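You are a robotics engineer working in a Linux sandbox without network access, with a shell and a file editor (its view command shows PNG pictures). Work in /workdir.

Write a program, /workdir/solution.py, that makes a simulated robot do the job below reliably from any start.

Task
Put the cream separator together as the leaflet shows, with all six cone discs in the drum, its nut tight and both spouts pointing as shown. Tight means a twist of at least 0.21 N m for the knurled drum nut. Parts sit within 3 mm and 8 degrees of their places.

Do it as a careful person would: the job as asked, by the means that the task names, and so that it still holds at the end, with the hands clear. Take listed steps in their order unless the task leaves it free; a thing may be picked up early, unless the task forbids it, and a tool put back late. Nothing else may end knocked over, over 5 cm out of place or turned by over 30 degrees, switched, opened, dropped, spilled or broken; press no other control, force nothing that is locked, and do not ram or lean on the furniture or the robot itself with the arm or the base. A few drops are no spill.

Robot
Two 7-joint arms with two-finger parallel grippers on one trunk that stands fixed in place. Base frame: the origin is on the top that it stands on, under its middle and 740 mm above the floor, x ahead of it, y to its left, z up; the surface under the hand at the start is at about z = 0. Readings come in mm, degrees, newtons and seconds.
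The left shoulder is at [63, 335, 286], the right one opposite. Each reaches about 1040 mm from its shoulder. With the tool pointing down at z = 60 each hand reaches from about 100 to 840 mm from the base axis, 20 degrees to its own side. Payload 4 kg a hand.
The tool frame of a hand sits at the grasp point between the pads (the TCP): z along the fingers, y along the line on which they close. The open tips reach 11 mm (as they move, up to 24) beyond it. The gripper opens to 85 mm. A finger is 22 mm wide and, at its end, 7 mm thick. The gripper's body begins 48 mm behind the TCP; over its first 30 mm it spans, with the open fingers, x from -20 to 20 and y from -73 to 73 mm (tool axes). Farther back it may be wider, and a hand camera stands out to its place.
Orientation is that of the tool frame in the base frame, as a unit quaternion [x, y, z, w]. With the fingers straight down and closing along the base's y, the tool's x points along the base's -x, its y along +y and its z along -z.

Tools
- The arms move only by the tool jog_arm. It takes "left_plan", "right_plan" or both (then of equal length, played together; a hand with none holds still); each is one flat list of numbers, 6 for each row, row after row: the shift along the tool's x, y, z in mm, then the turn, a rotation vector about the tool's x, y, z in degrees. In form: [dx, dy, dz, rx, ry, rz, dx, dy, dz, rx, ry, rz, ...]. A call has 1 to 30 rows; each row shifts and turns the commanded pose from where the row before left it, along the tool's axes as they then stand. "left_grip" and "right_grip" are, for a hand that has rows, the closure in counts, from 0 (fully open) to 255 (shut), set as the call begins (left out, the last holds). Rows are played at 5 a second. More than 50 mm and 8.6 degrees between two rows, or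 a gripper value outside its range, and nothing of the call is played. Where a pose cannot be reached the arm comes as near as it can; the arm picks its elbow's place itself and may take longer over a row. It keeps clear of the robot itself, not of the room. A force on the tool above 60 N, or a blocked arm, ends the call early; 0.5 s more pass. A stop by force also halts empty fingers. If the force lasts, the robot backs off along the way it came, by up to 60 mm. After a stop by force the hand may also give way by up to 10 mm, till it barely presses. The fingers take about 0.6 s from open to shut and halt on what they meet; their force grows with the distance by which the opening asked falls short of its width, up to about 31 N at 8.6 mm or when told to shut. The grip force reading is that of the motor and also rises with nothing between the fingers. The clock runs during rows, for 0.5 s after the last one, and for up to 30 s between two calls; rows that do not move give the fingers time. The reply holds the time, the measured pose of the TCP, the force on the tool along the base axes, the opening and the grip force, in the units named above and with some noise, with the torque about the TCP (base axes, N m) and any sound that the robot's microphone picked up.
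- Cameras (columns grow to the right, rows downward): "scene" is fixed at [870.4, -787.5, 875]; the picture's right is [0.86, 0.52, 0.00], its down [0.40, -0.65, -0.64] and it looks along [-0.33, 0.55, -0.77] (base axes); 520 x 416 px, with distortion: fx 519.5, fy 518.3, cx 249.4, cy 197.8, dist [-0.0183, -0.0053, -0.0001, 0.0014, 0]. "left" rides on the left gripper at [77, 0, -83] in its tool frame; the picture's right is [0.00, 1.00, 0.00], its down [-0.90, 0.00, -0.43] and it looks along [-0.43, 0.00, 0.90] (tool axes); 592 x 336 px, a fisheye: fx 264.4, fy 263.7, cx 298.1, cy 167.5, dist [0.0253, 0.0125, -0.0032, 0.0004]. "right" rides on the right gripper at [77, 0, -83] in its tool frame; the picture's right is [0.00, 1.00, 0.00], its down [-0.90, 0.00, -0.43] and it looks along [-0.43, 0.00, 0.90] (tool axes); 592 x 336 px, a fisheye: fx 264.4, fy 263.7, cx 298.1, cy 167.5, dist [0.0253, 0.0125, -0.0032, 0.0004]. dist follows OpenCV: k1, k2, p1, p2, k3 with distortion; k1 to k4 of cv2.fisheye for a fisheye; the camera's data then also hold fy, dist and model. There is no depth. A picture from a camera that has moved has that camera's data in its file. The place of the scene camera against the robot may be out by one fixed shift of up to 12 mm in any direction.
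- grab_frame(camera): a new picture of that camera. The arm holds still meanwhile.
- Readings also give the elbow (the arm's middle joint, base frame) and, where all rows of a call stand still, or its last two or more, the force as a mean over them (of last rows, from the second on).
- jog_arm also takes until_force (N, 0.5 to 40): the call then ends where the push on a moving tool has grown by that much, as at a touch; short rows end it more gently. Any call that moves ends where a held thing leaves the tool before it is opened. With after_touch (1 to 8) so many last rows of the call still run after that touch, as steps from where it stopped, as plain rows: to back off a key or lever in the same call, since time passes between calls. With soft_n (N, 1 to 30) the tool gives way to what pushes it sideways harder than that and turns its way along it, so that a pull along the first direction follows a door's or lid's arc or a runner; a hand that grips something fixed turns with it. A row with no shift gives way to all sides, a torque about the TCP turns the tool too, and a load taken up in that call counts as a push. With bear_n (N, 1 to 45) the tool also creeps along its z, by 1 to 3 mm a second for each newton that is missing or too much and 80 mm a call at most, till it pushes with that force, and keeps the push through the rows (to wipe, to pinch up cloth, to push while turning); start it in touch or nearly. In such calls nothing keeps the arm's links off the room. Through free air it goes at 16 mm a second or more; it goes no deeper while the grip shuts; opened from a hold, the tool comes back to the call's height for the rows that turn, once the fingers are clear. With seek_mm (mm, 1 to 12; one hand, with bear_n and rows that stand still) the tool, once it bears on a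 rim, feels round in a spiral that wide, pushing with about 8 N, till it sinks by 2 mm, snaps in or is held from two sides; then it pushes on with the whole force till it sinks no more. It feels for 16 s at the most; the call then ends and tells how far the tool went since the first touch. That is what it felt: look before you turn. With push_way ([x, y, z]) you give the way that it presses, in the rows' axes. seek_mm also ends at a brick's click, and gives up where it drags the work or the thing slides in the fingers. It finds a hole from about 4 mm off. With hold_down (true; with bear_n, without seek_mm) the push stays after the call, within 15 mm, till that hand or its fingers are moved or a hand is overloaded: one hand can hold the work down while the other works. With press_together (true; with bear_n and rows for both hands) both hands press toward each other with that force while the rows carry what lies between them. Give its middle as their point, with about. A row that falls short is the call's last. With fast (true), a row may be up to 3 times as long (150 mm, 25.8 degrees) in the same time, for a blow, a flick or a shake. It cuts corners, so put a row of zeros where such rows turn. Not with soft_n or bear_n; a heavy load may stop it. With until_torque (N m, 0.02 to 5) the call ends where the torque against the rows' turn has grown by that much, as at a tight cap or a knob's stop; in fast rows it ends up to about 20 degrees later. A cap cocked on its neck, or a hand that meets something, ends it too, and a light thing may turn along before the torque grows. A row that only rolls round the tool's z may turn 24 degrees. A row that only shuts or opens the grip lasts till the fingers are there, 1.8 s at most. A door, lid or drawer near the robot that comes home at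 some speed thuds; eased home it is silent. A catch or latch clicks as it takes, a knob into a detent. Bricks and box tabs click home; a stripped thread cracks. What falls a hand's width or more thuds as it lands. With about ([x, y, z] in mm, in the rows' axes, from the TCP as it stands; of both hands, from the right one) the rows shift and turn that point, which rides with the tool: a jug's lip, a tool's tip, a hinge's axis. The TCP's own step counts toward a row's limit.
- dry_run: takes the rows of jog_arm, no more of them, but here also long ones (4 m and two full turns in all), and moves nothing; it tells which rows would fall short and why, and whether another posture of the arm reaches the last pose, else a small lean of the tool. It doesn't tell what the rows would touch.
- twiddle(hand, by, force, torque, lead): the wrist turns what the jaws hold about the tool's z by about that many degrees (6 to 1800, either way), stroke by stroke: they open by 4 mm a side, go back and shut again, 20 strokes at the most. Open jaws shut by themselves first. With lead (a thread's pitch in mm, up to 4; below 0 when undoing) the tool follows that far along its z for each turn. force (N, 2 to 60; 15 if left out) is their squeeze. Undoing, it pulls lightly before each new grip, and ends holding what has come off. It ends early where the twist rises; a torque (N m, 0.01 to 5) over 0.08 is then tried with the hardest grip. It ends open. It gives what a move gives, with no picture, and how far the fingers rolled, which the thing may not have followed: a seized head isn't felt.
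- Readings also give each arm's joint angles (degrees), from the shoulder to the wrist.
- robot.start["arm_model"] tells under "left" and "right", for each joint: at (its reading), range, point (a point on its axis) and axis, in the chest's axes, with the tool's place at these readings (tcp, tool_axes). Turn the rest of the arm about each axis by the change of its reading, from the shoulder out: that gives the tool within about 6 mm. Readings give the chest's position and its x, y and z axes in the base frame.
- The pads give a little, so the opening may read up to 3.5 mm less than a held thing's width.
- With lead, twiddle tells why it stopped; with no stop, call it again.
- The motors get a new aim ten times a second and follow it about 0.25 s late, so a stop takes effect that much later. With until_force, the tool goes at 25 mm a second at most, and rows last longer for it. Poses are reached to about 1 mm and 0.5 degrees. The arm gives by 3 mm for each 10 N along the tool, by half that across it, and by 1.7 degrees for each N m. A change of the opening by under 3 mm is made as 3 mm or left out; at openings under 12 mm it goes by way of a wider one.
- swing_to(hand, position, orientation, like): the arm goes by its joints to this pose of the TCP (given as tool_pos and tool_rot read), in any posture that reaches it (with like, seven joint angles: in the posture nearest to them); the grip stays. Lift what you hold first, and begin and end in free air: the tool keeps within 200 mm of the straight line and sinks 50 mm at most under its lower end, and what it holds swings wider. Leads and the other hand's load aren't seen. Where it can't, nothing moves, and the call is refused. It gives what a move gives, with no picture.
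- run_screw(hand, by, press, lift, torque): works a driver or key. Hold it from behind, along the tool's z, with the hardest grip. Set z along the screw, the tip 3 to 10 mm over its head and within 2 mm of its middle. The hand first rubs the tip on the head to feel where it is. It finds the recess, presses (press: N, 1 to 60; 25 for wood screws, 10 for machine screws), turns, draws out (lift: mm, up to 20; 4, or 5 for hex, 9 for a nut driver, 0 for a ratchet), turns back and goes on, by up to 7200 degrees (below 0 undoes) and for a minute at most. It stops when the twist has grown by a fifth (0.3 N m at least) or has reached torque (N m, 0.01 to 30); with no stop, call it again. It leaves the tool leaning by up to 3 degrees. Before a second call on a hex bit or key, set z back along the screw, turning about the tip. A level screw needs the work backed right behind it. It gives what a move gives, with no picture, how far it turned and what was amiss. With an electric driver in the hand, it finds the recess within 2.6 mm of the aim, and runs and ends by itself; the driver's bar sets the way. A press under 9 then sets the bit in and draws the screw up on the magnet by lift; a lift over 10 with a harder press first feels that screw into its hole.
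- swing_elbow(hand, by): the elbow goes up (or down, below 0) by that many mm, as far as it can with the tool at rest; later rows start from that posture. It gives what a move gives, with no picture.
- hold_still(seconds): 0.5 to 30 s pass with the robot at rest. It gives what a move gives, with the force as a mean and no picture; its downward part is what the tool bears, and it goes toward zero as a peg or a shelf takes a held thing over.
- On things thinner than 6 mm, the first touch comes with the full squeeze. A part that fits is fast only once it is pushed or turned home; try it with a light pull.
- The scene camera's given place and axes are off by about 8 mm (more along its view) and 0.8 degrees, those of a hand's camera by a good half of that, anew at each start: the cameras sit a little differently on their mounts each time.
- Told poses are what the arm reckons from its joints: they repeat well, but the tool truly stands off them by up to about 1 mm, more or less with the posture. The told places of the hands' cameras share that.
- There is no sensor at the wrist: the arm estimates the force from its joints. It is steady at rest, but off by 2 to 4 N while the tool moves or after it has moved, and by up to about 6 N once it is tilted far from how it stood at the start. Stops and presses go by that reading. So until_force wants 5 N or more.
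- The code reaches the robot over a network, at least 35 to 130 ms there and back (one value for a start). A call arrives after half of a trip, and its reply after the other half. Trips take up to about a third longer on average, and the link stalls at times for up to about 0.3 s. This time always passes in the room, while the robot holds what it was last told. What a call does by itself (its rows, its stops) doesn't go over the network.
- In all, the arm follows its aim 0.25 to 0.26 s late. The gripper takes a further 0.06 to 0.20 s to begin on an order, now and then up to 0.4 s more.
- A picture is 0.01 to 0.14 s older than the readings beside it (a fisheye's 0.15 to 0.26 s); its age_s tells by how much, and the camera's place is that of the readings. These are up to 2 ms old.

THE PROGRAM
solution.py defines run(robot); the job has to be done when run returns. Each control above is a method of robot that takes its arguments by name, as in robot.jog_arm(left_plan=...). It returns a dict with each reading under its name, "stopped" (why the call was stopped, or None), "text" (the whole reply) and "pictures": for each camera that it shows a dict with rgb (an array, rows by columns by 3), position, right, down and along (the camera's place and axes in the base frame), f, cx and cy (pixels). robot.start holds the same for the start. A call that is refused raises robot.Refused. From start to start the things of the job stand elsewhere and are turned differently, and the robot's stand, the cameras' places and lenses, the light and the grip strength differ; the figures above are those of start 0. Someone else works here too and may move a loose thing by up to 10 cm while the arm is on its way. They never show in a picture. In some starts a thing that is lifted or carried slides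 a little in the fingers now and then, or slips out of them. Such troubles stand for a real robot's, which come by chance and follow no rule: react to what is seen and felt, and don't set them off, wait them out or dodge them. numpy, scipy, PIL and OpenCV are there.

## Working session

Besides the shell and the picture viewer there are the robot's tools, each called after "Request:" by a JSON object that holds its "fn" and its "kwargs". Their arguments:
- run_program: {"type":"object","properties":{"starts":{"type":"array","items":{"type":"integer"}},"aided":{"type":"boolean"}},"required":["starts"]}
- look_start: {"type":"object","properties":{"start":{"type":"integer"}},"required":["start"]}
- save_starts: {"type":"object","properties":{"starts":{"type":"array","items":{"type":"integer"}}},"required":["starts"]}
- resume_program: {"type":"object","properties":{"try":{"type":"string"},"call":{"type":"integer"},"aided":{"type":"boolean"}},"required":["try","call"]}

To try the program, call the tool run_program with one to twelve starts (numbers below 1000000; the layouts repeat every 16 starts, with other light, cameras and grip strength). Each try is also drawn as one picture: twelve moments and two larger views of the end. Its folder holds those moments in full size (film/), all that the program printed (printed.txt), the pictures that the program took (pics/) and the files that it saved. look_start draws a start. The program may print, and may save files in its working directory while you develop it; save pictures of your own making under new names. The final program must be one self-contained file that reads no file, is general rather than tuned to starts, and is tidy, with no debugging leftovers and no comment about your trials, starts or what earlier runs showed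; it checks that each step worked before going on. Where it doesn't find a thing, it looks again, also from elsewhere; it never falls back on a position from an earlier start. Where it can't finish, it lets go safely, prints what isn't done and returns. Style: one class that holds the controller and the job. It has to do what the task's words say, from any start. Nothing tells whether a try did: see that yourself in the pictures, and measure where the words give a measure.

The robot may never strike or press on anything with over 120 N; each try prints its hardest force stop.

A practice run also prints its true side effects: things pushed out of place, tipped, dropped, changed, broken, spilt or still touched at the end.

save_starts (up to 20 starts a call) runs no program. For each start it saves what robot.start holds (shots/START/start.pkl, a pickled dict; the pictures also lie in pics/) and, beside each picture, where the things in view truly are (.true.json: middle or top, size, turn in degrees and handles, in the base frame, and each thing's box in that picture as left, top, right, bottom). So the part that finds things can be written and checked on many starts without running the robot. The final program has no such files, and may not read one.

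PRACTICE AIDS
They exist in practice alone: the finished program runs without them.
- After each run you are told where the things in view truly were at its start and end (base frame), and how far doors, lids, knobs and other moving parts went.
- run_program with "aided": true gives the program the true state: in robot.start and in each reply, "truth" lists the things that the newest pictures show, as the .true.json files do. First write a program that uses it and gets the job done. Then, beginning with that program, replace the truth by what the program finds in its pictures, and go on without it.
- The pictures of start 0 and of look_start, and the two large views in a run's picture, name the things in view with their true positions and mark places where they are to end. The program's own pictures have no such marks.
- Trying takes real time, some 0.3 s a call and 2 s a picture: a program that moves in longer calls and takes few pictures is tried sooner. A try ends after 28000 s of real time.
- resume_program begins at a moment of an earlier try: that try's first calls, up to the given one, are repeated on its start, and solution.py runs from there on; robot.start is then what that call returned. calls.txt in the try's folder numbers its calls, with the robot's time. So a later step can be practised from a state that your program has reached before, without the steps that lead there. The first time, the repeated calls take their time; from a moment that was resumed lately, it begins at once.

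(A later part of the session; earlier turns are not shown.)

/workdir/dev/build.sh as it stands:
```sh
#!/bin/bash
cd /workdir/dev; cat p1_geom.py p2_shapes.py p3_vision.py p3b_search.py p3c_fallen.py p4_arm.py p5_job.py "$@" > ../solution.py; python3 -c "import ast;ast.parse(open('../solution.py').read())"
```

```bash
cd /workdir/dev; cat p5_job.py | sed -n 1010,1600p
```

```text
            self.use(self.hand)
            self.travel(stood_back(self.hand, thing.pose @ plan.grasp), plan.wide)
            self.move(thing.pose @ plan.grasp @ plan.back, step=25, rest=1)
            taking = self.look()
        self.sight_offered(thing, [self.look(), taking])
        load.held = inverse(offering) @ thing.pose
        with self.other_hand():
            taken = self.close_on(thing, plan)
        self.let_go()
        self.hand, self.load = plan.hand, taken
        self.clear_other_hand()
        self.sight_load(self.look(), 4)

    def clear_other_hand(self):
        with self.other_hand():
            if not self.is_parked():
                tool = self.tool()
                self.move(tool @ shift(0, 0, -65), stood_back(self.hand, tool), step=20)
                self.park()

    def clear_places(self, kind, rest, margin):
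        """For each bare place on the table, the nearest to the stand first, a part's poses."""
        skin, heights = apply(rest, skin_of(SHAPES[kind])[::5]), height_map(self.bodies(), margin)
        places = grid((175, 25), (500, 25), (0, 1)) + (475, -75, 0)
        for place in sorted(places, key=lambda p: norm(p - self.stand[:3, 3] + 60 * X)):
            poses = [shift(place) @ turn(Z * yaw) for yaw in range(0, 360, 20)]
            poses = [pose @ rest for pose in poses
                     if not heights[cells_of(apply(pose, skin))].any()]
            if poses and all(norm(place[:2] - old) > 70 for old in self.load.places):
                yield poses

    def place_for_load(self, step, for_good):
        """A pose for the load on the bare table, if possible one from which it can be put on."""
        hand, held, heights = self.hand, self.load.held, height_map(self.bodies(), 8)
        points = hand_points(opened(self.load.grip))

        def ease(pose):
            tool = pose @ inverse(held)
            poses = tool, tool @ self.load.back
            room = min(*(headroom(heights, pose, points) + 1 for pose in poses),
                       arm_room(heights, hand, tool))
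            return (min(*(slack(hand, pose) for pose in (*poses, raised(tool, 60))), 100 * room, 10)
                    - twist(hand, tool) * (1 + lean_of(tool) / 10) / 60)

        def leads_to_seat(pose):
            plan = self.plan(step, SimpleNamespace(kind=step.kind, pose=pose, fallen=False))
            return plan and plan.direct

        for rest, meant in ways_to_leave(self.load):
            places = itertools.chain.from_iterable(
                itertools.islice(self.clear_places(step.kind, rest, margin), 120)
                for margin in ((30, 14) if meant else (45, 25)))
            poses = (pose for pose in (max(poses, key=ease) for poses in places) if ease(pose) > 0)
            for pose in itertools.islice(poses, 40):
                if for_good or not meant or leads_to_seat(pose):
                    return pose
        raise LookupError(f'there is no room to put the {step.kind} down')

    def set_down(self, step, for_good=False):
        """Puts the load on the table; one that may have toppled there has to be looked for."""
        pose, load = self.place_for_load(step, for_good), self.load
        load.places.append(pose[:2, 3])
        self.travel(raised(pose @ inverse(load.held), 20))
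        self.push(raised(pose @ inverse(load.held), -8), -Z, 6)
        self.let_go()
        self.remember(step.kind, pose)
        self.things.insert(0, self.things.pop())
        self.move(self.tool() @ load.back, step=20, rest=1)
        if (is_tipped(pose) or load.unseen > 1) and not for_good:
            self.mislay(self.things[0])
            self.move(raised(self.tool(), 70))

    def let_go(self):
        self.set_fingers(opened(self.load.grip))
        self.load = None

    # ------------------------------------------------------------------ putting on

    def shift_for_room(self, step):
        """The least shift of the bare stand that gives the crank and a hand room to come in."""
        grip, around = step.grips[0], self.bodies(self.known('crank'))[1:]
        near, far = (height_map(around, margin) for margin in (2, 16))
        held = inverse(crank_grasp(max(grip.leans)))
        tools = [self.seat_for(step, held, 0, before) for before in (0, 25, 54)]
        points = np.vstack([apply(tools[1] @ held, skin_of(SHAPES['crank'])),
                            *(apply(tool, hand_points(grip.width)) for tool in tools)])
        foot = apply(self.stand, skin_of(SHAPES['stand']))
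        for offset in sorted(grid((120, 6), (120, 6), (0, 1)), key=norm):
            if (headroom(far, shift(offset), points) > 2
                    and all(headroom(near, shift(offset / k), foot) > -1 for k in (1, 2))):
                return offset
        return np.zeros(3)

    def shift_stand(self, offset):
        """Takes the bare stand by its square spindle and carries it just above the table."""
        quarters = round((outward(self.hand, self.stand[:3, 3]) - bearing(self.stand[:3, 0])) / 90)
        grip = BY_THE_SPINDLE
        grasp = shift(0, 0, grip.tips + tip_reach(grip.width)) @ pointing_down(90 * quarters)
        plan = SimpleNamespace(grip=grip, grasp=grasp, wide=opened(grip, 24), back=shift(0, 0, -40))
        self.use(self.hand)
        self.travel(self.stand @ grasp @ plan.back, plan.wide)
        self.sight_machine(self.look(), [])
        held = self.close_on(SimpleNamespace(kind='stand', pose=self.stand), plan).held
        low = self.tool()
        if self.move(raised(low, 12), step=4, rest=1) and self.holds(grip):
            self.move(shift(offset + 12 * Z) @ low, step=8, rest=1)
        self.move(raised(self.tool(), (low - self.tool())[2, 3]), step=3, rest=1)
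        self.stand = self.tool() @ held
        self.set_fingers(plan.wide)
        self.move(self.tool() @ plan.back, step=20, rest=1)
        self.sight_machine(self.look(), [])

    def make_room(self, step):
        """Has the idle hand shift the stand, if that is too close to other things for the crank."""
        offset = self.shift_for_room(step)
        if norm(offset) > 12:
            self.park()
            with self.other_hand():
                self.shift_stand(offset)
                self.park()
            raise RuntimeError('the stand needed more room')

    def check_grip(self, step):
        """Gives the wrist's yaw for putting the load on; a grip that allows none is given up."""
        heights = height_map(self.bodies()[len(self.machine()):], 4)
        merit, yaw = self.yaw_at_stand(self.hand, step, self.load.grip, self.load.held, heights)
        if merit == NO_WAY:
            self.regrip(step)
            raise RuntimeError(f'the {step.kind} needed another grip')
        return yaw

    def lower_crank(self, goal):
        """Brings the crank down beside the stand by touch, as the hand hides what is below."""
        self.travel(raised(goal, OVER_THE_STAND))
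        if self.push(goal, -Z, 10) > 4:
            self.move(raised(goal, OVER_THE_STAND), step=20)
            self.find_machine()
            raise RuntimeError('the crank met something on its way down')

    def line_up(self, step, aside):
        """Brings the load just before its guide; gives the tool's pose with the load seated.

        aside: an offset across the way in, along the camera's view and square to it.
        """
        yaw = self.check_grip(step)

        def ready(before=step.entry + 7):
            tool = self.seat_for(step, self.load.held, yaw, before)
            square = unit(np.cross(self.way_in(step), (tool @ MOUNT)[:3, 2]))
            return shift(aside[0] * np.cross(square, self.way_in(step)) + aside[1] * square) @ tool

        if np.abs(ready() - self.tool()).max() > 6:
            (self.lower_crank if step.kind == 'crank' else self.travel)(ready(step.entry + 15))
        for _ in range(4):
            before = ready()
            self.sight_both(step)
            if step.kind == 'crank':
                self.check_grip(step)
            self.settle(ready())
            if gap([KNUCKLE], before, ready()) < 2.5:
                break
        return ready(0)

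    def put_on(self, step):
        """Lines the load up and slides it home, again if it catches; then lets go of it."""
        way = self.way_in(step)
        for aside in SECOND_AIMS * (2 if step.kind == 'tap' else 1):
            seated = self.line_up(step, aside)
            goal = shift(-way * (step.drop or -1.5)) @ seated
            short = self.push(goal, way, 5 if step.kind == 'crank' else 7)
            if not self.carries():
                raise RuntimeError(f'the {step.kind} left the fingers')
            if step.kind == 'crank' and 4 < short < 12:
                short = self.push(shift(way * short) @ self.tool(), way, 5)
            if step.kind == 'drum bottom' and 7 < short < 14:
                short = self.find_socket(goal)
            if short < step.proud + 5:
                if step.kind in STACKED:
                    to_axis = -unit(self.drift()) * min(norm(self.drift()), 2)
                    self.settle(shift(to_axis + (short + 0.5) * Z) @ goal)
                self.released = SimpleNamespace(load=self.load, hand=self.hand, tool=self.tool())
                self.let_go()
                self.move(self.drawn_back(step, self.tool()), step=25, rest=1)
                return
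            self.move(shift(-way * (step.entry + 7)) @ seated, step=10, rest=1)
        raise RuntimeError(f'the {step.kind} does not go home')

    def drawn_back(self, step, tool):
        """The tool's pose with the open fingers clear of a part that they have put on."""
        return tool @ shift(0, 0, -45) if step.kind == 'crank' else raised(tool, 45)

    def find_socket(self, goal):
        """Turns the drum bottom on the spindle till its square socket drops over it."""
        axis, start = self.stand[:3, 3], self.tool()
        sense = max((1, -1), key=lambda s: slack(self.hand, turn(Z * s * 90, axis) @ start))
        for _ in range(10):
            tool = self.tool()
            self.bear_down(5, rows_along([turn(Z * sense * 2 * k, axis) @ tool for k in range(6)]))
            if (self.tool() - goal)[2, 3] < 8:
                break
        return self.push(raised(self.tool(), (goal - self.tool())[2, 3]), -Z, 7)

    def tighten(self, step):
        """Takes the nut squarely, runs it down in long strokes and tightens it to the torque."""
        grip, square, *_ = next(grasps(step))
        wide, advance = grip.width + 12, NUT_PITCH * NUT_STROKE / 360

        def hold(hand, height, turned=NUT_STROKE / 2):
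            yaw = outward(hand, self.stand[:3, 3]) + turned
            return self.seat_for(step, inverse(square), yaw, height + 2)

        self.use(self.handiest({hand: hold(hand, 45) for hand in HANDS}))
        self.travel(hold(self.hand, 45), wide)
        proud = min((self.sight_seated(step, step.proud) - step.seat)[2, 3], step.proud)
        self.move(hold(self.hand, 45), hold(self.hand, proud), step=15, rest=1, opening=wide)
        for height in np.arange(proud, 0.3, -advance):
            self.settle(hold(self.hand, height))
            self.set_fingers(0)
            turning = self.bear_down(4, rolls(NUT_STROKE), until_torque=0.5)
            self.set_fingers(wide)
            if not turning:
                break
            self.play(rolls(-NUT_STROKE))
        stops = 0
        for _ in range(5):
            self.settle(hold(self.hand, 0, 40))
            self.state = self.robot.twiddle(hand=self.hand, by=360, lead=NUT_PITCH,
                                            torque=NUT_TORQUE)
            stops += 'rose to the torque' in (self.state['stopped'] or '')
            if stops == 2:
                self.move(raised(self.tool(), 45), rest=1)
                return
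        raise RuntimeError('the drum nut does not come tight')

    def stand_upright(self, step, pose):
        """Rights the tap, which has play in its socket: the fingers close along its lean."""
        grip, square, *_ = next(grasps(step))
        proud, wide = max((pose - self.stand @ step.seat)[2, 3], 0), grip.width + 34

        def hold(hand, height):
            middle = outward(hand, self.stand[:3, 3])
            turned = wrap(2 * (bearing(pose[:3, 2]) + 90 - middle)) / 2
            return self.seat_for(step, inverse(square), middle + turned, height)

        self.use(self.handiest({hand: hold(hand, 45) for hand in HANDS}))
        self.travel(hold(self.hand, proud + 45), wide)
        self.push(hold(self.hand, proud), -Z, 7)
        self.settle(hold(self.hand, proud))
        if proud > 3:
            self.set_fingers(0)
            self.push(hold(self.hand, -1), -Z, 7)
        self.play([np.zeros(6)] * 8, grip.width + 2.5)
        self.set_fingers(wide)
        self.move(hold(self.hand, 45), step=25, rest=1)

    def centre_ring(self, step, pose):
        """Pushes the ring flush with the drum bottom's rim, with the side of the shut fingers.

        They rise as they push, which lifts a ring that hangs over the rim.
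        """
        seat = (self.stand @ step.seat)[:3, 3]
        off = (pose[:3, 3] - seat) * (1, 1, 0)
        clear = norm(off) + 6

        def beside(hand, distance, height):
            middle = outward(hand, seat)
            yaw = middle + wrap(2 * (bearing(off) - middle)) / 2
            tips = seat + (DRUM_RADIUS + 11 + distance) * unit(off) + height * Z
            return shift(tips + tip_reach(0) * Z) @ pointing_down(yaw)

        self.use(self.handiest({hand: beside(hand, clear, -5) for hand in HANDS}))
        self.travel(beside(self.hand, clear, 40), 0)
        self.push(beside(self.hand, clear, -17), -Z, 7)
        self.push(beside(self.hand, -2, -3), -unit(off), 7)
        self.move(beside(self.hand, clear, -3), beside(self.hand, clear, 40), step=20)
        self.park()

    def correct(self, step, pose):
        """Presses down a disc, which was dropped into place, or takes any other part off again."""
        load, tool, way = self.released.load, self.released.tool, self.way_in(step)
        point, opening = Z * load.grip.tips, opened(load.grip)
        tool = shift(apply(pose, point) - apply(tool @ load.held, point)) @ tool
        self.use(self.released.hand)
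        if gap([KNUCKLE], self.tool(), self.drawn_back(step, tool)) > 30:
            self.travel(self.drawn_back(step, tool))
        narrow = load.grip.width - 8
        self.move(self.drawn_back(step, tool), opening=narrow if step.drop else opening)
        self.push(tool, tool[:3, 2], 7)
        if not step.drop:
            self.set_fingers(0)
        if step.drop or not self.holds(load.grip):
            self.set_fingers(opening)
            self.move(self.drawn_back(step, self.tool()), step=25, rest=1)
            return
        load.held, load.gone, load.unseen = inverse(self.tool()) @ pose, False, 0
        self.load, self.released = load, None
        self.move(shift(-way * (step.entry + 7)) @ self.tool(), step=10, rest=1)

    # ------------------------------------------------------------------ the steps

    def fit(self, step):
        """Does one step of the leaflet, or what is left of it, and checks it."""
        if self.lost:
            self.retrieve(step)
        if not self.released:
            if step.kind == 'crank':
                self.make_room(step)
            if not self.load:
                self.pick(step)
            self.put_on(step)
        if step.proud:
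            self.tighten(step)
        if step.kind == 'tap':
            self.state = self.robot.hold_still(seconds=TAP_ROCKS)
        pose = self.sight_seated(step)
        off = misfit(step, inverse(self.stand) @ pose)
        if off > step.leeway + self.released.load.leniency:
            self.released.load.leniency += 0.1 if step.kind in ('sealing ring', 'tap') else 0.3
            if step.kind == 'tap':
                self.stand_upright(step, pose)
            elif step.kind == 'sealing ring':
                self.centre_ring(step, pose)
            elif not step.proud:
                self.correct(step, pose)
            raise RuntimeError(f'the {step.kind} was not quite in its place')
        if off > step.leeway:
            print(f'The {step.kind} seems to sit {off:.1f} mm off its place.')
        self.released, self.tried = None, []
        turned = bearing((inverse(self.stand @ step.seat) @ pose)[:3, 0])
        self.fitted.append(SimpleNamespace(kind=step.kind, seat=step.seat @ turn(Z * turned)))

    def recover(self, attempt):
        """After a mishap: opens fingers that lost their load, or doubts how a part lies."""
        step, load, tool = self.current_step(), self.load, self.tool()
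        thing = None if load or self.released or self.lost else self.known(step.kind)
        self.clear_other_hand()
        if load and not self.carries():
            seated = self.seat_for(step, load.held, bearing(tool[:3, 0]))
            release = SimpleNamespace(load=load, hand=self.hand, tool=seated)
            can_seat = load.grip.to_seat and slack(self.hand, seated) > 0
            self.lose(tool @ load.held, release if can_seat else None)
            self.let_go()
            self.move(within_reach(self.hand, self.drawn_back(step, tool), 12), step=25, rest=1)
        elif load and load.unseen > 2:
            self.set_down(step)
        elif thing and self.tried and attempt % (2 if thing.fallen else 4) == 0:
            self.mislay(thing)
        self.use(self.hand)

    def persist(self, action, tries):
        """Does something, and begins it anew after each mishap."""
        for attempt in range(tries):
            try:
                if attempt:
                    self.recover(attempt)
                return action()
            except (RuntimeError, ValueError, self.robot.Refused) as trouble:
                print(f'Trying again: {trouble}.')
        raise LookupError('this step failed too often')

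    def withdraw(self):
        """Puts down what is still held, and takes both hands away from the machine."""
        self.clear_other_hand()
        if self.load:
            self.set_down(self.current_step(), for_good=True)
        self.park()

    def assemble(self):
        for step in LEAFLET[len(self.fitted):]:
            tries = 20 if step.kind == 'sealing ring' else 14
            self.persist(functools.partial(self.fit, step), tries)

    def run(self):
        try:
            self.persist(self.survey, 3)
            self.assemble()
        except LookupError as trouble:
            print(f'Giving up: {trouble}.')
        try:
            self.persist(self.withdraw, 3)
        except LookupError as trouble:
            print(f'The hands are not clear: {trouble}.')
        undone = [step.kind for step in LEAFLET[len(self.fitted):]]
        print(f'Not fitted: {", ".join(undone)}.' if undone else 'The separator is put together.')


def run(robot):
    Assembler(robot).run()
```

```bash
cd /workdir/dev; mkdir -p old/c17; cp p*.py old/c17/; ./build.sh x_debug.py e25.py; tail -5 ../solution.py; cat x_debug.py | head -120
```

```text
    u = b.rng.uniform()
    b.mode = 'surprise' if u < 0.75 else 'leave'
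    print(b.mode)
    LEAFLET[:] = [LEAFLET[k] for k in (0, 1)]
    guarded(b.run, b)

import pickle, time as _time, traceback, sys
np.set_printoptions(suppress=True, linewidth=200, precision=2)
def fmt(p): return f'{p[:3,3].round(1)} z{(p[:3,2][:2]*57.3).round(1)} yaw {bearing(p[:3,0]):.1f}'
class Spy:
    """counts calls, logs the unusual lines of replies"""
    def __init__(s, robot, n=0): s.r, s.n, s.start, s.Refused = robot, n, robot.start, robot.Refused; s.truth = {}; s.last = robot.start
    def __getattr__(s, name):
        def call(**kw):
            try: L = getattr(s.r, name)(**kw)
            finally: s.n += 1
            s.last = L
            extra = [l for l in L['text'].split('\n') if l and not l.startswith(('left_', 'right_', 'chest', 'time', 'truth', 'hardest', 'stops so')) and 'joints allow' not in l]
            if extra and name != 'grab_frame': print(f'   ![{s.n}]', ' | '.join(extra).replace('the force on the tool changed by as much as was asked; the commanded pose now lies on the row\'s line, as far along as the tool got', 'touch')[:420])
            return L
        return call
_best_fit = best_fit
def best_fit(views, kind, *a):
    p, sc = _best_fit(views, kind, *a); print(f'  fit {kind} {sc:.2f}', fmt(p)); return p, sc
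_fit_anyhow = fit_anyhow
def fit_anyhow(views, kind, place, extent, *a):
    p, sc = _fit_anyhow(views, kind, place, extent, *a); print(f'  anyhow e{extent} {sc:.2f}', middle_of(kind, p).round(), f'tilt {tilt_of(p):.0f}', flush=True); return p, sc
class Dev(Assembler):
    tag = ''
    def look(s):
        v = super().look(); L = s.robot.last; hand = s.hand
        s.pname = f'p{s.robot.n:04d}_{hand[0]}_{s.tag}'.replace(' ', '_')
        pickle.dump(dict(pic=L['pictures'][hand], hand=hand, truth=L.get('truth'), read={k: x for k, x in s.state.items() if k not in ('pictures', 'truth')}, world=s.world()), open(s.pname + '.pkl', 'wb'))
        return v
    def world(s): return {k: x for k, x in vars(s).items() if k not in ('robot', 'state', 'view', 'fitted')} | {'count': len(s.fitted)}
    def snap(s, name):
        pickle.dump(s.world(), open(f'snap{s.robot.n}.pkl', 'wb')); print(f'== snap {s.robot.n} t={s.state["time"]} cpu={_time.process_time():.0f} {name}', flush=True)
    def restore(s, f):
        vars(s).update(pickle.load(open(f, 'rb'))); s.tried = []; s.lost = getattr(s, 'lost', None); [vars(t).setdefault('fallen', False) for t in s.things]; s.fitted = LEAFLET[:s.count]; s.robot.n = int(f.split('snap')[-1][:-4])
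    def show(s, tag=''):
        L = s.state; h = s.hand
        print(f'  {tag} {h[0]} pos', L[h + '_tool_pos'], 'open', L[h + '_opening'], L[h + '_finger_force'], 'q', [int(x) for x in L[h + '_joint angles']], 'elb', round(L[h + '_elbow'][2] - elbow_for(h, s.tool(h))[0][2]), 'n', s.robot.n)
    def tru(s, name, near=None):
        T = [t for t in s.robot.last.get('truth') or [] if name in t['name'] and (name != 'float' or t['name'] == name)]
        if near is not None: T = sorted(T, key=lambda t: np.linalg.norm(np.array(t['centre']) - near))[:1]
        return [f"T{t['centre']} y{t['yaw']} t{t['tilt']} z{t['foot_top_z']}" for t in T]
    def calibrate_hand(s, known):
        r = super().calibrate_hand(known); d = inverse(MOUNT) @ s.mount[s.hand]; print(f'  cal {s.hand} {r:.2f} offset', s.offset[s.hand], d[:3, 3], rotation_vector(d), fmt(s.stand), s.tru('stand')); return r
    def survey(s): s.tag = 'survey'; super().survey(); s.snap('survey')
    def plan(s, step, thing):
        p = super().plan(step, thing); print(*((f'  plan {p.hand} merit {p.merit:.1f} wide {p.wide:.0f} grip {p.grip.width}/{p.grip.tips} lean {lean_of(p.grasp):.0f}', fmt(thing.pose @ p.grasp)) if p else ['  NO PLAN'])); return p
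    def locate(s, thing):
        try: r = super().locate(thing); print(f'  moved {r:.1f}', end=''); return r
        finally: print('  loc', s.pname, s.tru(thing.kind, thing.pose[:3, 3]))
    def pick(s, step): super().pick(step); s.show('picked')
    def unfold(s): s.show('unfold'); super().unfold(); s.show('unfolded')
    def sight_load(s, view, sw):
        a = s.load.held; r = super().sight_load(view, sw); d = s.load.held @ inverse(a)
        print(f'  held {r:.2f} d', (s.load.held - a)[:3, 3].round(1), rotation_vector(d).round(1), 'open', s.opening(), s.pname, s.tru(s.load.kind, s.tool()[:3, 3]), (view.tool @ s.load.held)[:3, 3].round(1)); return r
    def sight_machine(s, view, others):
        b = s.stand; r = super().sight_machine(view, others); print(f'  stand {r:.2f} d', (s.stand - b)[:3, 3].round(1), 'drift', s.drift()[:2].round(1), f'yaw {bearing(s.stand[:3,0]):.1f}', s.tru('stand')); return r
    def push(s, goal, way, force):
        r = super().push(goal, way, force); print(f'  push short {r:.1f} off', (s.tool() - goal)[:3, 3].round(1), 'F', s.state[s.hand + '_force'], 'n', s.robot.n); return r
    def lift_ring(s, step):
        o = s.opening()
        try: super().lift_ring(step)
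        finally: print('  ring', o, s.opening(), s.pname, s.tru('ring'))
    def sight_seated(s, step, height=0):
        r = super().sight_seated(step, height); seat = s.stand @ step.seat
        print(f'  check {LAST[0]:.2f}', fmt(inverse(seat) @ r), f'misfit {misfit(step, inverse(s.stand) @ r):.1f}', 'abs', (r[:2, 3] - s.axis[:2]).round(1), s.pname, s.tru(step.kind, seat[:3, 3] + 8 * Z)); return r
    def meeting(s, *a):
        p = super().meeting(*a)
        if s.load: print(*((f'  meeting {p.hand} merit {p.merit:.1f} wide {p.wide:.0f} grip {p.grip.width} lean {lean_of(p.grasp):.0f} tilts {lean_of(p.pose @ inverse(a[3])):.0f} {lean_of(p.pose @ p.grasp):.0f}',) if p else ['  NO MEETING']))
        return p
    def sight_offered(s, thing, views):
        a = thing.pose; s.show('offered')
        with s.other_hand(): s.show('taker')
        r = super().sight_offered(thing, views); print(f'  offered {r:.2f} d', (thing.pose - a)[:3, 3].round(1), rotation_vector(thing.pose @ inverse(a)).round(1), s.pname, s.tru(thing.kind, a[:3, 3]), middle_of(thing.kind, thing.pose).round(1)); return r
    def hand_over(s, plan): super().hand_over(plan); s.show('handed')
    def examine(s, *a):
        p, sc = super().examine(*a); print(f'  examined {sc:.2f}', s.pname); return p, sc
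    def drag(s, thing): print('  DRAG', len(list(s.ways_to_drag(thing)))); super().drag(thing); s.show('dragged')
    def set_fingers(s, o):
        super().set_fingers(o)
        if o == 0 and s.tag != 'drum nut': print('  shut', s.opening())
    def set_down(s, step, for_good=False): print('  SET DOWN'); super().set_down(step, for_good)
    def place_for_load(s, step, for_good):
        p = super().place_for_load(step, for_good); print('  place', fmt(p), f'tilt {tilt_of(p):.0f} tool', fmt(p @ inverse(s.load.held))); return p
    def hunt(s, step, place):
        print('  HUNT', place.round()); p = super().hunt(step, place); print('  found', fmt(p), f'tilt {tilt_of(p):.0f}', s.tru(step.kind, p[:3, 3])); return p
    def fit(s, step):
        s.tag = step.kind; print('--', len(s.fitted), step.kind); super().fit(step); s.snap(step.kind)
    def recover(s, attempt):
        s.show('trouble'); print('   ', s.tru(s.tag, s.tool()[:3, 3])); s.snap('trouble'); super().recover(attempt)
LAST = [0]; _refine = refine
def refine(*a):
    r = _refine(*a); LAST[0] = r[1]; return r
def guarded(f, b):
    out = sys.stdout; sys.stdout = open('log.txt', 'w'); msg = 'finished'
    try: f()
    except Exception as e: traceback.print_exc(file=sys.stdout); msg = repr(e)[:200]; b.snap('error')
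    sys.stdout.close(); sys.stdout = out
    print(len(b.fitted), 'fitted;', msg, '; t', b.state['time'], [l.strip().split(': ')[-1][4:50] for l in open('log.txt') if l.startswith(('Trying', 'Giving'))])
```

Request:
{"fn": "run_program", "kwargs": {"starts": [190,191,123,205,206,207,208,209]}}

```text
start 190: the program ran to its end; ended at 223 s after 103 calls; force stops 0; side effects: none; picture: runs/060_start190/film.png
truly, at the start (base frame, mm): separator stand middle [518.0, -127.0, 62.0], turned 96.0 degrees; crank middle [435.0, 108.0, 21.0], turned 83.0 degrees; drum bottom middle [626.0, -534.0, 42.0], turned -5.0 degrees; sealing ring middle [502.0, -350.0, 24.0], turned 89.0 degrees; cone disc middle [661.0, -436.0, 29.0], turned 89.0 degrees; cone disc middle [662.0, -351.0, 29.0], turned 89.0 degrees; cone disc middle [663.0, -266.0, 29.0], turned 89.0 degrees; cone disc middle [581.0, -436.0, 29.0], turned 89.0 degrees; cone disc middle [582.0, -351.0, 29.0], turned 89.0 degrees; cone disc middle [583.0, -266.0, 29.0], turned 89.0 degrees; drum hood middle [655.0, -55.0, 25.0], turned 144.0 degrees; skim milk spout middle [646.0, 112.0, 44.0], turned 33.0 degrees; cream spout middle [543.0, 130.0, 31.0], turned 133.0 degrees; float chamber middle [627.0, 319.0, 31.0], turned -99.0 degrees; float middle [437.0, -549.0, 14.0], turned -179.0 degrees; milk tank middle [446.0, 362.0, 51.0], turned -58.0 degrees
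truly, at the end (base frame, mm): separator stand middle [510.0, -111.0, 62.0], turned 96.0 degrees; crank middle [504.0, -39.0, 47.0], turned 96.0 degrees; drum bottom middle [512.0, -122.0, 154.0], turned 6.0 degrees; sealing ring middle [502.0, -350.0, 24.0], turned 89.0 degrees; cone disc middle [661.0, -436.0, 29.0], turned 89.0 degrees; cone disc middle [662.0, -351.0, 29.0], turned 89.0 degrees; cone disc middle [663.0, -266.0, 29.0], turned 89.0 degrees; cone disc middle [581.0, -436.0, 29.0], turned 89.0 degrees; cone disc middle [582.0, -351.0, 29.0], turned 89.0 degrees; cone disc middle [583.0, -266.0, 29.0], turned 89.0 degrees; drum hood middle [655.0, -55.0, 25.0], turned 144.0 degrees; skim milk spout middle [646.0, 112.0, 44.0], turned 33.0 degrees; cream spout middle [543.0, 130.0, 31.0], turned 133.0 degrees; float chamber middle [627.0, 319.0, 31.0], turned -99.0 degrees; float middle [437.0, -549.0, 14.0], turned -179.0 degrees; milk tank middle [446.0, 362.0, 51.0], turned -58.0 degrees
surprise
2 fitted; finished ; t 223.0 ['crank met something on its way down.', 'stand needed more room.']

start 191: the program ran to its end; ended at 548 s after 190 calls; force stops 0; side effects: none; picture: runs/060_start191/film.png
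truly, at the start (base frame, mm): separator stand middle [530.0, -76.0, 62.0], turned 91.0 degrees; crank middle [441.0, 132.0, 21.0], turned 91.0 degrees; drum bottom middle [681.0, -448.0, 42.0], turned -178.0 degrees; sealing ring middle [509.0, -300.0, 24.0], turned 93.0 degrees; cone disc middle [673.0, -377.0, 29.0], turned 93.0 degrees; cone disc middle [669.0, -292.0, 29.0], turned 93.0 degrees; cone disc middle [665.0, -207.0, 29.0], turned 93.0 degrees; cone disc middle [593.0, -381.0, 29.0], turned 93.0 degrees; cone disc middle [589.0, -296.0, 29.0], turned 93.0 degrees; cone disc middle [585.0, -211.0, 29.0], turned 93.0 degrees; drum hood middle [505.0, -215.0, 35.0], turned 93.0 degrees; skim milk spout middle [650.0, 165.0, 44.0], turned 41.0 degrees; cream spout middle [545.0, 169.0, 31.0], turned 141.0 degrees; float chamber middle [650.0, 352.0, 31.0], turned 23.0 degrees; float middle [357.0, 18.0, 14.0], turned -101.0 degrees; milk tank middle [487.0, 412.0, 48.0], turned -103.0 degrees
truly, at the end (base frame, mm): separator stand middle [530.0, -76.0, 62.0], turned 91.0 degrees; crank middle [529.0, -4.0, 47.0], turned 91.0 degrees; drum bottom middle [531.0, -87.0, 154.0], turned 1.0 degrees; sealing ring middle [506.0, -300.0, 24.0], turned 92.0 degrees; cone disc middle [670.0, -379.0, 29.0], turned 93.0 degrees; cone disc middle [666.0, -294.0, 29.0], turned 92.0 degrees; cone disc middle [663.0, -209.0, 29.0], turned 92.0 degrees; cone disc middle [588.0, -383.0, 29.0], turned 91.0 degrees; cone disc middle [586.0, -297.0, 29.0], turned 92.0 degrees; cone disc middle [583.0, -212.0, 29.0], turned 92.0 degrees; drum hood middle [503.0, -215.0, 35.0], turned 92.0 degrees; skim milk spout middle [650.0, 165.0, 44.0], turned 41.0 degrees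; cream spout middle [545.0, 169.0, 31.0], turned 141.0 degrees; float chamber middle [650.0, 352.0, 31.0], turned 23.0 degrees; float middle [357.0, 18.0, 14.0], turned -101.0 degrees; milk tank middle [487.0, 412.0, 48.0], turned -103.0 degrees
surprise
2 fitted; finished ; t 548.0 ['drum bottom left the fingers.']

start 123: the program ran to its end; ended at 445 s after 315 calls; force stops 0; side effects: none; picture: runs/060_start123/film.png
truly, at the start (base frame, mm): separator stand middle [520.0, -75.0, 62.0], turned 90.0 degrees; crank middle [453.0, 138.0, 21.0], turned 93.0 degrees; drum bottom middle [545.0, -500.0, 42.0], turned 56.0 degrees; sealing ring middle [505.0, -320.0, 24.0], turned 90.0 degrees; cone disc middle [665.0, -405.0, 29.0], turned 90.0 degrees; cone disc middle [665.0, -320.0, 29.0], turned 90.0 degrees; cone disc middle [665.0, -235.0, 29.0], turned 90.0 degrees; cone disc middle [585.0, -405.0, 29.0], turned 90.0 degrees; cone disc middle [585.0, -320.0, 29.0], turned 90.0 degrees; cone disc middle [585.0, -235.0, 29.0], turned 90.0 degrees; drum hood middle [505.0, -235.0, 35.0], turned 90.0 degrees; skim milk spout middle [696.0, -84.0, 34.0], turned -133.0 degrees; cream spout middle [556.0, 176.0, 31.0], turned 143.0 degrees; float chamber middle [712.0, 272.0, 31.0], turned -62.0 degrees; float middle [429.0, -481.0, 14.0], turned 57.0 degrees; milk tank middle [509.0, 417.0, 48.0], turned 122.0 degrees
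truly, at the end (base frame, mm): separator stand middle [471.0, -59.0, 62.0], turned 90.0 degrees; crank middle [470.0, 14.0, 47.0], turned 90.0 degrees; drum bottom middle [471.0, -70.0, 154.0], turned 95.0 degrees; sealing ring middle [505.0, -320.0, 24.0], turned 90.0 degrees; cone disc middle [665.0, -405.0, 29.0], turned 90.0 degrees; cone disc middle [665.0, -320.0, 29.0], turned 90.0 degrees; cone disc middle [665.0, -235.0, 29.0], turned 90.0 degrees; cone disc middle [585.0, -405.0, 29.0], turned 90.0 degrees; cone disc middle [585.0, -320.0, 29.0], turned 90.0 degrees; cone disc middle [585.0, -235.0, 29.0], turned 90.0 degrees; drum hood middle [505.0, -235.0, 35.0], turned 90.0 degrees; skim milk spout middle [696.0, -84.0, 34.0], turned -133.0 degrees; cream spout middle [556.0, 177.0, 31.0], turned 143.0 degrees; float chamber middle [712.0, 273.0, 31.0], turned -62.0 degrees; float middle [429.0, -481.0, 14.0], turned 57.0 degrees; milk tank middle [509.0, 418.0, 48.0], turned 123.0 degrees
leave
2 fitted; finished ; t 445.2 ['crank does not go home.', 'crank does not go home.', 'crank does not go home.', 'crank does not go home.']

start 205: the program ran to its end; ended at 552 s after 360 calls; force stops 0; side effects: none; picture: runs/060_start205/film.png
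truly, at the start (base frame, mm): separator stand middle [520.0, -175.0, 62.0], turned 90.0 degrees; crank middle [434.0, 34.0, 21.0], turned 92.0 degrees; drum bottom middle [512.0, -603.0, 42.0], turned -6.0 degrees; sealing ring middle [503.0, -447.0, 24.0], turned 96.0 degrees; cone disc middle [671.0, -515.0, 29.0], turned 96.0 degrees; cone disc middle [662.0, -430.0, 29.0], turned 96.0 degrees; cone disc middle [654.0, -346.0, 29.0], turned 96.0 degrees; cone disc middle [592.0, -523.0, 29.0], turned 96.0 degrees; cone disc middle [583.0, -439.0, 29.0], turned 96.0 degrees; cone disc middle [574.0, -354.0, 29.0], turned 96.0 degrees; drum hood middle [686.0, -139.0, 25.0], turned -30.0 degrees; skim milk spout middle [642.0, 68.0, 44.0], turned 42.0 degrees; cream spout middle [537.0, 71.0, 31.0], turned 142.0 degrees; float chamber middle [683.0, 230.0, 31.0], turned 77.0 degrees; float middle [649.0, -255.0, 14.0], turned -116.0 degrees; milk tank middle [383.0, 280.0, 49.0], turned -129.0 degrees
truly, at the end (base frame, mm): separator stand middle [541.0, -171.0, 62.0], turned 91.0 degrees; crank middle [539.0, -98.0, 47.0], turned 92.0 degrees; drum bottom middle [542.0, -182.0, 154.0], turned 97.0 degrees; sealing ring middle [503.0, -447.0, 24.0], turned 96.0 degrees; cone disc middle [671.0, -515.0, 29.0], turned 96.0 degrees; cone disc middle [662.0, -430.0, 29.0], turned 96.0 degrees; cone disc middle [654.0, -346.0, 29.0], turned 96.0 degrees; cone disc middle [592.0, -523.0, 29.0], turned 96.0 degrees; cone disc middle [583.0, -439.0, 29.0], turned 96.0 degrees; cone disc middle [574.0, -354.0, 29.0], turned 96.0 degrees; drum hood middle [686.0, -139.0, 25.0], turned -30.0 degrees; skim milk spout middle [642.0, 68.0, 44.0], turned 42.0 degrees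; cream spout middle [537.0, 71.0, 31.0], turned 142.0 degrees; float chamber middle [683.0, 230.0, 31.0], turned 77.0 degrees; float middle [649.0, -255.0, 14.0], turned -116.0 degrees; milk tank middle [383.0, 280.0, 49.0], turned -129.0 degrees
surprise
2 fitted; finished ; t 551.9 ['stand has been moved.', 'stand needed more room.', 'stand needed more room.', 'stand needed more room.', 'stand did not show past the crank.', 'crank was not quite in its place.', 'crank was not quite in its place.', 'crank does not go home.', 'crank does not go home.', 'crank does not go home.']

start 206: the program ran to its end; ended at 190 s after 96 calls; force stops 0; side effects: none; picture: runs/060_start206/film.png
truly, at the start (base frame, mm): separator stand middle [518.0, -127.0, 62.0], turned 96.0 degrees; crank middle [435.0, 108.0, 21.0], turned 83.0 degrees; drum bottom middle [626.0, -534.0, 42.0], turned -5.0 degrees; sealing ring middle [502.0, -350.0, 24.0], turned 89.0 degrees; cone disc middle [661.0, -437.0, 29.0], turned 89.0 degrees; cone disc middle [662.0, -352.0, 29.0], turned 89.0 degrees; cone disc middle [663.0, -267.0, 29.0], turned 89.0 degrees; cone disc middle [581.0, -436.0, 29.0], turned 89.0 degrees; cone disc middle [582.0, -351.0, 29.0], turned 89.0 degrees; cone disc middle [583.0, -266.0, 29.0], turned 89.0 degrees; drum hood middle [655.0, -55.0, 25.0], turned 144.0 degrees; skim milk spout middle [646.0, 112.0, 44.0], turned 33.0 degrees; cream spout middle [543.0, 130.0, 31.0], turned 133.0 degrees; float chamber middle [627.0, 319.0, 31.0], turned -99.0 degrees; float middle [437.0, -549.0, 14.0], turned -179.0 degrees; milk tank middle [447.0, 362.0, 51.0], turned -58.0 degrees
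truly, at the end (base frame, mm): separator stand middle [515.0, -125.0, 62.0], turned 96.0 degrees; crank middle [506.0, -52.0, 47.0], turned 98.0 degrees; drum bottom middle [516.0, -135.0, 154.0], turned 97.0 degrees; sealing ring middle [502.0, -350.0, 24.0], turned 89.0 degrees; cone disc middle [661.0, -437.0, 29.0], turned 89.0 degrees; cone disc middle [662.0, -352.0, 29.0], turned 89.0 degrees; cone disc middle [663.0, -267.0, 29.0], turned 89.0 degrees; cone disc middle [581.0, -436.0, 29.0], turned 89.0 degrees; cone disc middle [582.0, -351.0, 29.0], turned 89.0 degrees; cone disc middle [583.0, -266.0, 29.0], turned 89.0 degrees; drum hood middle [655.0, -55.0, 25.0], turned 144.0 degrees; skim milk spout middle [646.0, 112.0, 44.0], turned 33.0 degrees; cream spout middle [543.0, 130.0, 31.0], turned 133.0 degrees; float chamber middle [627.0, 319.0, 31.0], turned -99.0 degrees; float middle [437.0, -549.0, 14.0], turned -179.0 degrees; milk tank middle [447.0, 362.0, 51.0], turned -58.0 degrees
leave
2 fitted; finished ; t 190.2 []

start 207: the program ran to its end; ended at 169 s after 79 calls; force stops 0; side effects: none; picture: runs/060_start207/film.png
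truly, at the start (base frame, mm): separator stand middle [530.0, -77.0, 62.0], turned 91.0 degrees; crank middle [442.0, 132.0, 21.0], turned 91.0 degrees; drum bottom middle [680.0, -448.0, 42.0], turned -178.0 degrees; sealing ring middle [509.0, -300.0, 24.0], turned 93.0 degrees; cone disc middle [673.0, -377.0, 29.0], turned 93.0 degrees; cone disc middle [669.0, -292.0, 29.0], turned 93.0 degrees; cone disc middle [665.0, -207.0, 29.0], turned 93.0 degrees; cone disc middle [593.0, -381.0, 29.0], turned 93.0 degrees; cone disc middle [589.0, -296.0, 29.0], turned 93.0 degrees; cone disc middle [585.0, -211.0, 29.0], turned 93.0 degrees; drum hood middle [505.0, -215.0, 35.0], turned 93.0 degrees; skim milk spout middle [650.0, 165.0, 44.0], turned 41.0 degrees; cream spout middle [545.0, 168.0, 31.0], turned 141.0 degrees; float chamber middle [650.0, 352.0, 31.0], turned 23.0 degrees; float middle [357.0, 18.0, 14.0], turned -101.0 degrees; milk tank middle [487.0, 412.0, 48.0], turned -103.0 degrees
truly, at the end (base frame, mm): separator stand middle [530.0, -77.0, 62.0], turned 91.0 degrees; crank middle [529.0, -4.0, 47.0], turned 91.0 degrees; drum bottom middle [530.0, -88.0, 154.0], turned -176.0 degrees; sealing ring middle [509.0, -300.0, 24.0], turned 93.0 degrees; cone disc middle [673.0, -377.0, 29.0], turned 93.0 degrees; cone disc middle [669.0, -292.0, 29.0], turned 93.0 degrees; cone disc middle [665.0, -207.0, 29.0], turned 93.0 degrees; cone disc middle [593.0, -381.0, 29.0], turned 93.0 degrees; cone disc middle [589.0, -296.0, 29.0], turned 93.0 degrees; cone disc middle [585.0, -211.0, 29.0], turned 93.0 degrees; drum hood middle [505.0, -215.0, 35.0], turned 93.0 degrees; skim milk spout middle [650.0, 165.0, 44.0], turned 41.0 degrees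; cream spout middle [545.0, 168.0, 31.0], turned 141.0 degrees; float chamber middle [650.0, 352.0, 31.0], turned 23.0 degrees; float middle [357.0, 18.0, 14.0], turned -101.0 degrees; milk tank middle [487.0, 412.0, 48.0], turned -103.0 degrees
leave
2 fitted; finished ; t 169.0 []

start 208: the program ran to its end; ended at 145 s after 61 calls; force stops 0; side effects: none; picture: runs/060_start208/film.png
truly, at the start (base frame, mm): separator stand middle [526.0, -179.0, 62.0], turned 91.0 degrees; crank middle [452.0, 44.0, 21.0], turned 87.0 degrees; drum bottom middle [411.0, -549.0, 42.0], turned 146.0 degrees; sealing ring middle [500.0, -405.0, 24.0], turned 91.0 degrees; cone disc middle [661.0, -488.0, 29.0], turned 91.0 degrees; cone disc middle [660.0, -403.0, 29.0], turned 91.0 degrees; cone disc middle [659.0, -318.0, 29.0], turned 91.0 degrees; cone disc middle [581.0, -489.0, 29.0], turned 91.0 degrees; cone disc middle [580.0, -404.0, 29.0], turned 91.0 degrees; cone disc middle [579.0, -319.0, 29.0], turned 91.0 degrees; drum hood middle [676.0, -172.0, 25.0], turned 36.0 degrees; skim milk spout middle [662.0, 62.0, 44.0], turned 37.0 degrees; cream spout middle [558.0, 73.0, 31.0], turned 137.0 degrees; float chamber middle [665.0, 268.0, 31.0], turned 156.0 degrees; float middle [494.0, -491.0, 24.0], turned 74.0 degrees; milk tank middle [460.0, 302.0, 51.0], turned -130.0 degrees
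truly, at the end (base frame, mm): separator stand middle [526.0, -179.0, 62.0], turned 91.0 degrees; crank middle [525.0, -106.0, 47.0], turned 91.0 degrees; drum bottom middle [526.0, -190.0, 154.0], turned -171.0 degrees; sealing ring middle [500.0, -405.0, 24.0], turned 91.0 degrees; cone disc middle [661.0, -488.0, 29.0], turned 91.0 degrees; cone disc middle [660.0, -403.0, 29.0], turned 91.0 degrees; cone disc middle [659.0, -318.0, 29.0], turned 91.0 degrees; cone disc middle [581.0, -489.0, 29.0], turned 91.0 degrees; cone disc middle [580.0, -404.0, 29.0], turned 91.0 degrees; cone disc middle [579.0, -319.0, 29.0], turned 91.0 degrees; drum hood middle [676.0, -172.0, 25.0], turned 36.0 degrees; skim milk spout middle [662.0, 62.0, 44.0], turned 37.0 degrees; cream spout middle [558.0, 73.0, 31.0], turned 137.0 degrees; float chamber middle [665.0, 268.0, 31.0], turned 156.0 degrees; float middle [494.0, -491.0, 24.0], turned 74.0 degrees; milk tank middle [460.0, 302.0, 51.0], turned -130.0 degrees
leave
2 fitted; finished ; t 144.9 []

start 209: the program ran to its end; ended at 192 s after 87 calls; force stops 0; side effects: none; picture: runs/060_start209/film.png
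truly, at the start (base frame, mm): separator stand middle [550.0, -74.0, 62.0], turned 89.0 degrees; crank middle [422.0, 150.0, 21.0], turned 90.0 degrees; drum bottom middle [558.0, -480.0, 42.0], turned -127.0 degrees; sealing ring middle [523.0, -315.0, 24.0], turned 90.0 degrees; cone disc middle [683.0, -401.0, 29.0], turned 90.0 degrees; cone disc middle [683.0, -316.0, 29.0], turned 90.0 degrees; cone disc middle [684.0, -231.0, 29.0], turned 90.0 degrees; cone disc middle [603.0, -400.0, 29.0], turned 90.0 degrees; cone disc middle [603.0, -315.0, 29.0], turned 90.0 degrees; cone disc middle [604.0, -230.0, 29.0], turned 90.0 degrees; drum hood middle [696.0, -22.0, 25.0], turned 45.0 degrees; skim milk spout middle [631.0, 178.0, 44.0], turned 40.0 degrees; cream spout middle [526.0, 184.0, 31.0], turned 140.0 degrees; float chamber middle [601.0, 351.0, 31.0], turned -105.0 degrees; float middle [415.0, -364.0, 24.0], turned -144.0 degrees; milk tank middle [367.0, 368.0, 50.0], turned 2.0 degrees
truly, at the end (base frame, mm): separator stand middle [550.0, -74.0, 62.0], turned 89.0 degrees; crank middle [552.0, -1.0, 47.0], turned 89.0 degrees; drum bottom middle [550.0, -85.0, 154.0], turned -84.0 degrees; sealing ring middle [523.0, -315.0, 24.0], turned 90.0 degrees; cone disc middle [683.0, -401.0, 29.0], turned 90.0 degrees; cone disc middle [683.0, -316.0, 29.0], turned 90.0 degrees; cone disc middle [684.0, -231.0, 29.0], turned 90.0 degrees; cone disc middle [603.0, -400.0, 29.0], turned 90.0 degrees; cone disc middle [603.0, -315.0, 29.0], turned 90.0 degrees; cone disc middle [604.0, -230.0, 29.0], turned 90.0 degrees; drum hood middle [696.0, -22.0, 25.0], turned 45.0 degrees; skim milk spout middle [631.0, 178.0, 44.0], turned 40.0 degrees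; cream spout middle [526.0, 184.0, 31.0], turned 140.0 degrees; float chamber middle [601.0, 351.0, 31.0], turned -105.0 degrees; float middle [415.0, -364.0, 24.0], turned -144.0 degrees; milk tank middle [367.0, 368.0, 50.0], turned 2.0 degrees
surprise
2 fitted; finished ; t 191.9 []
```

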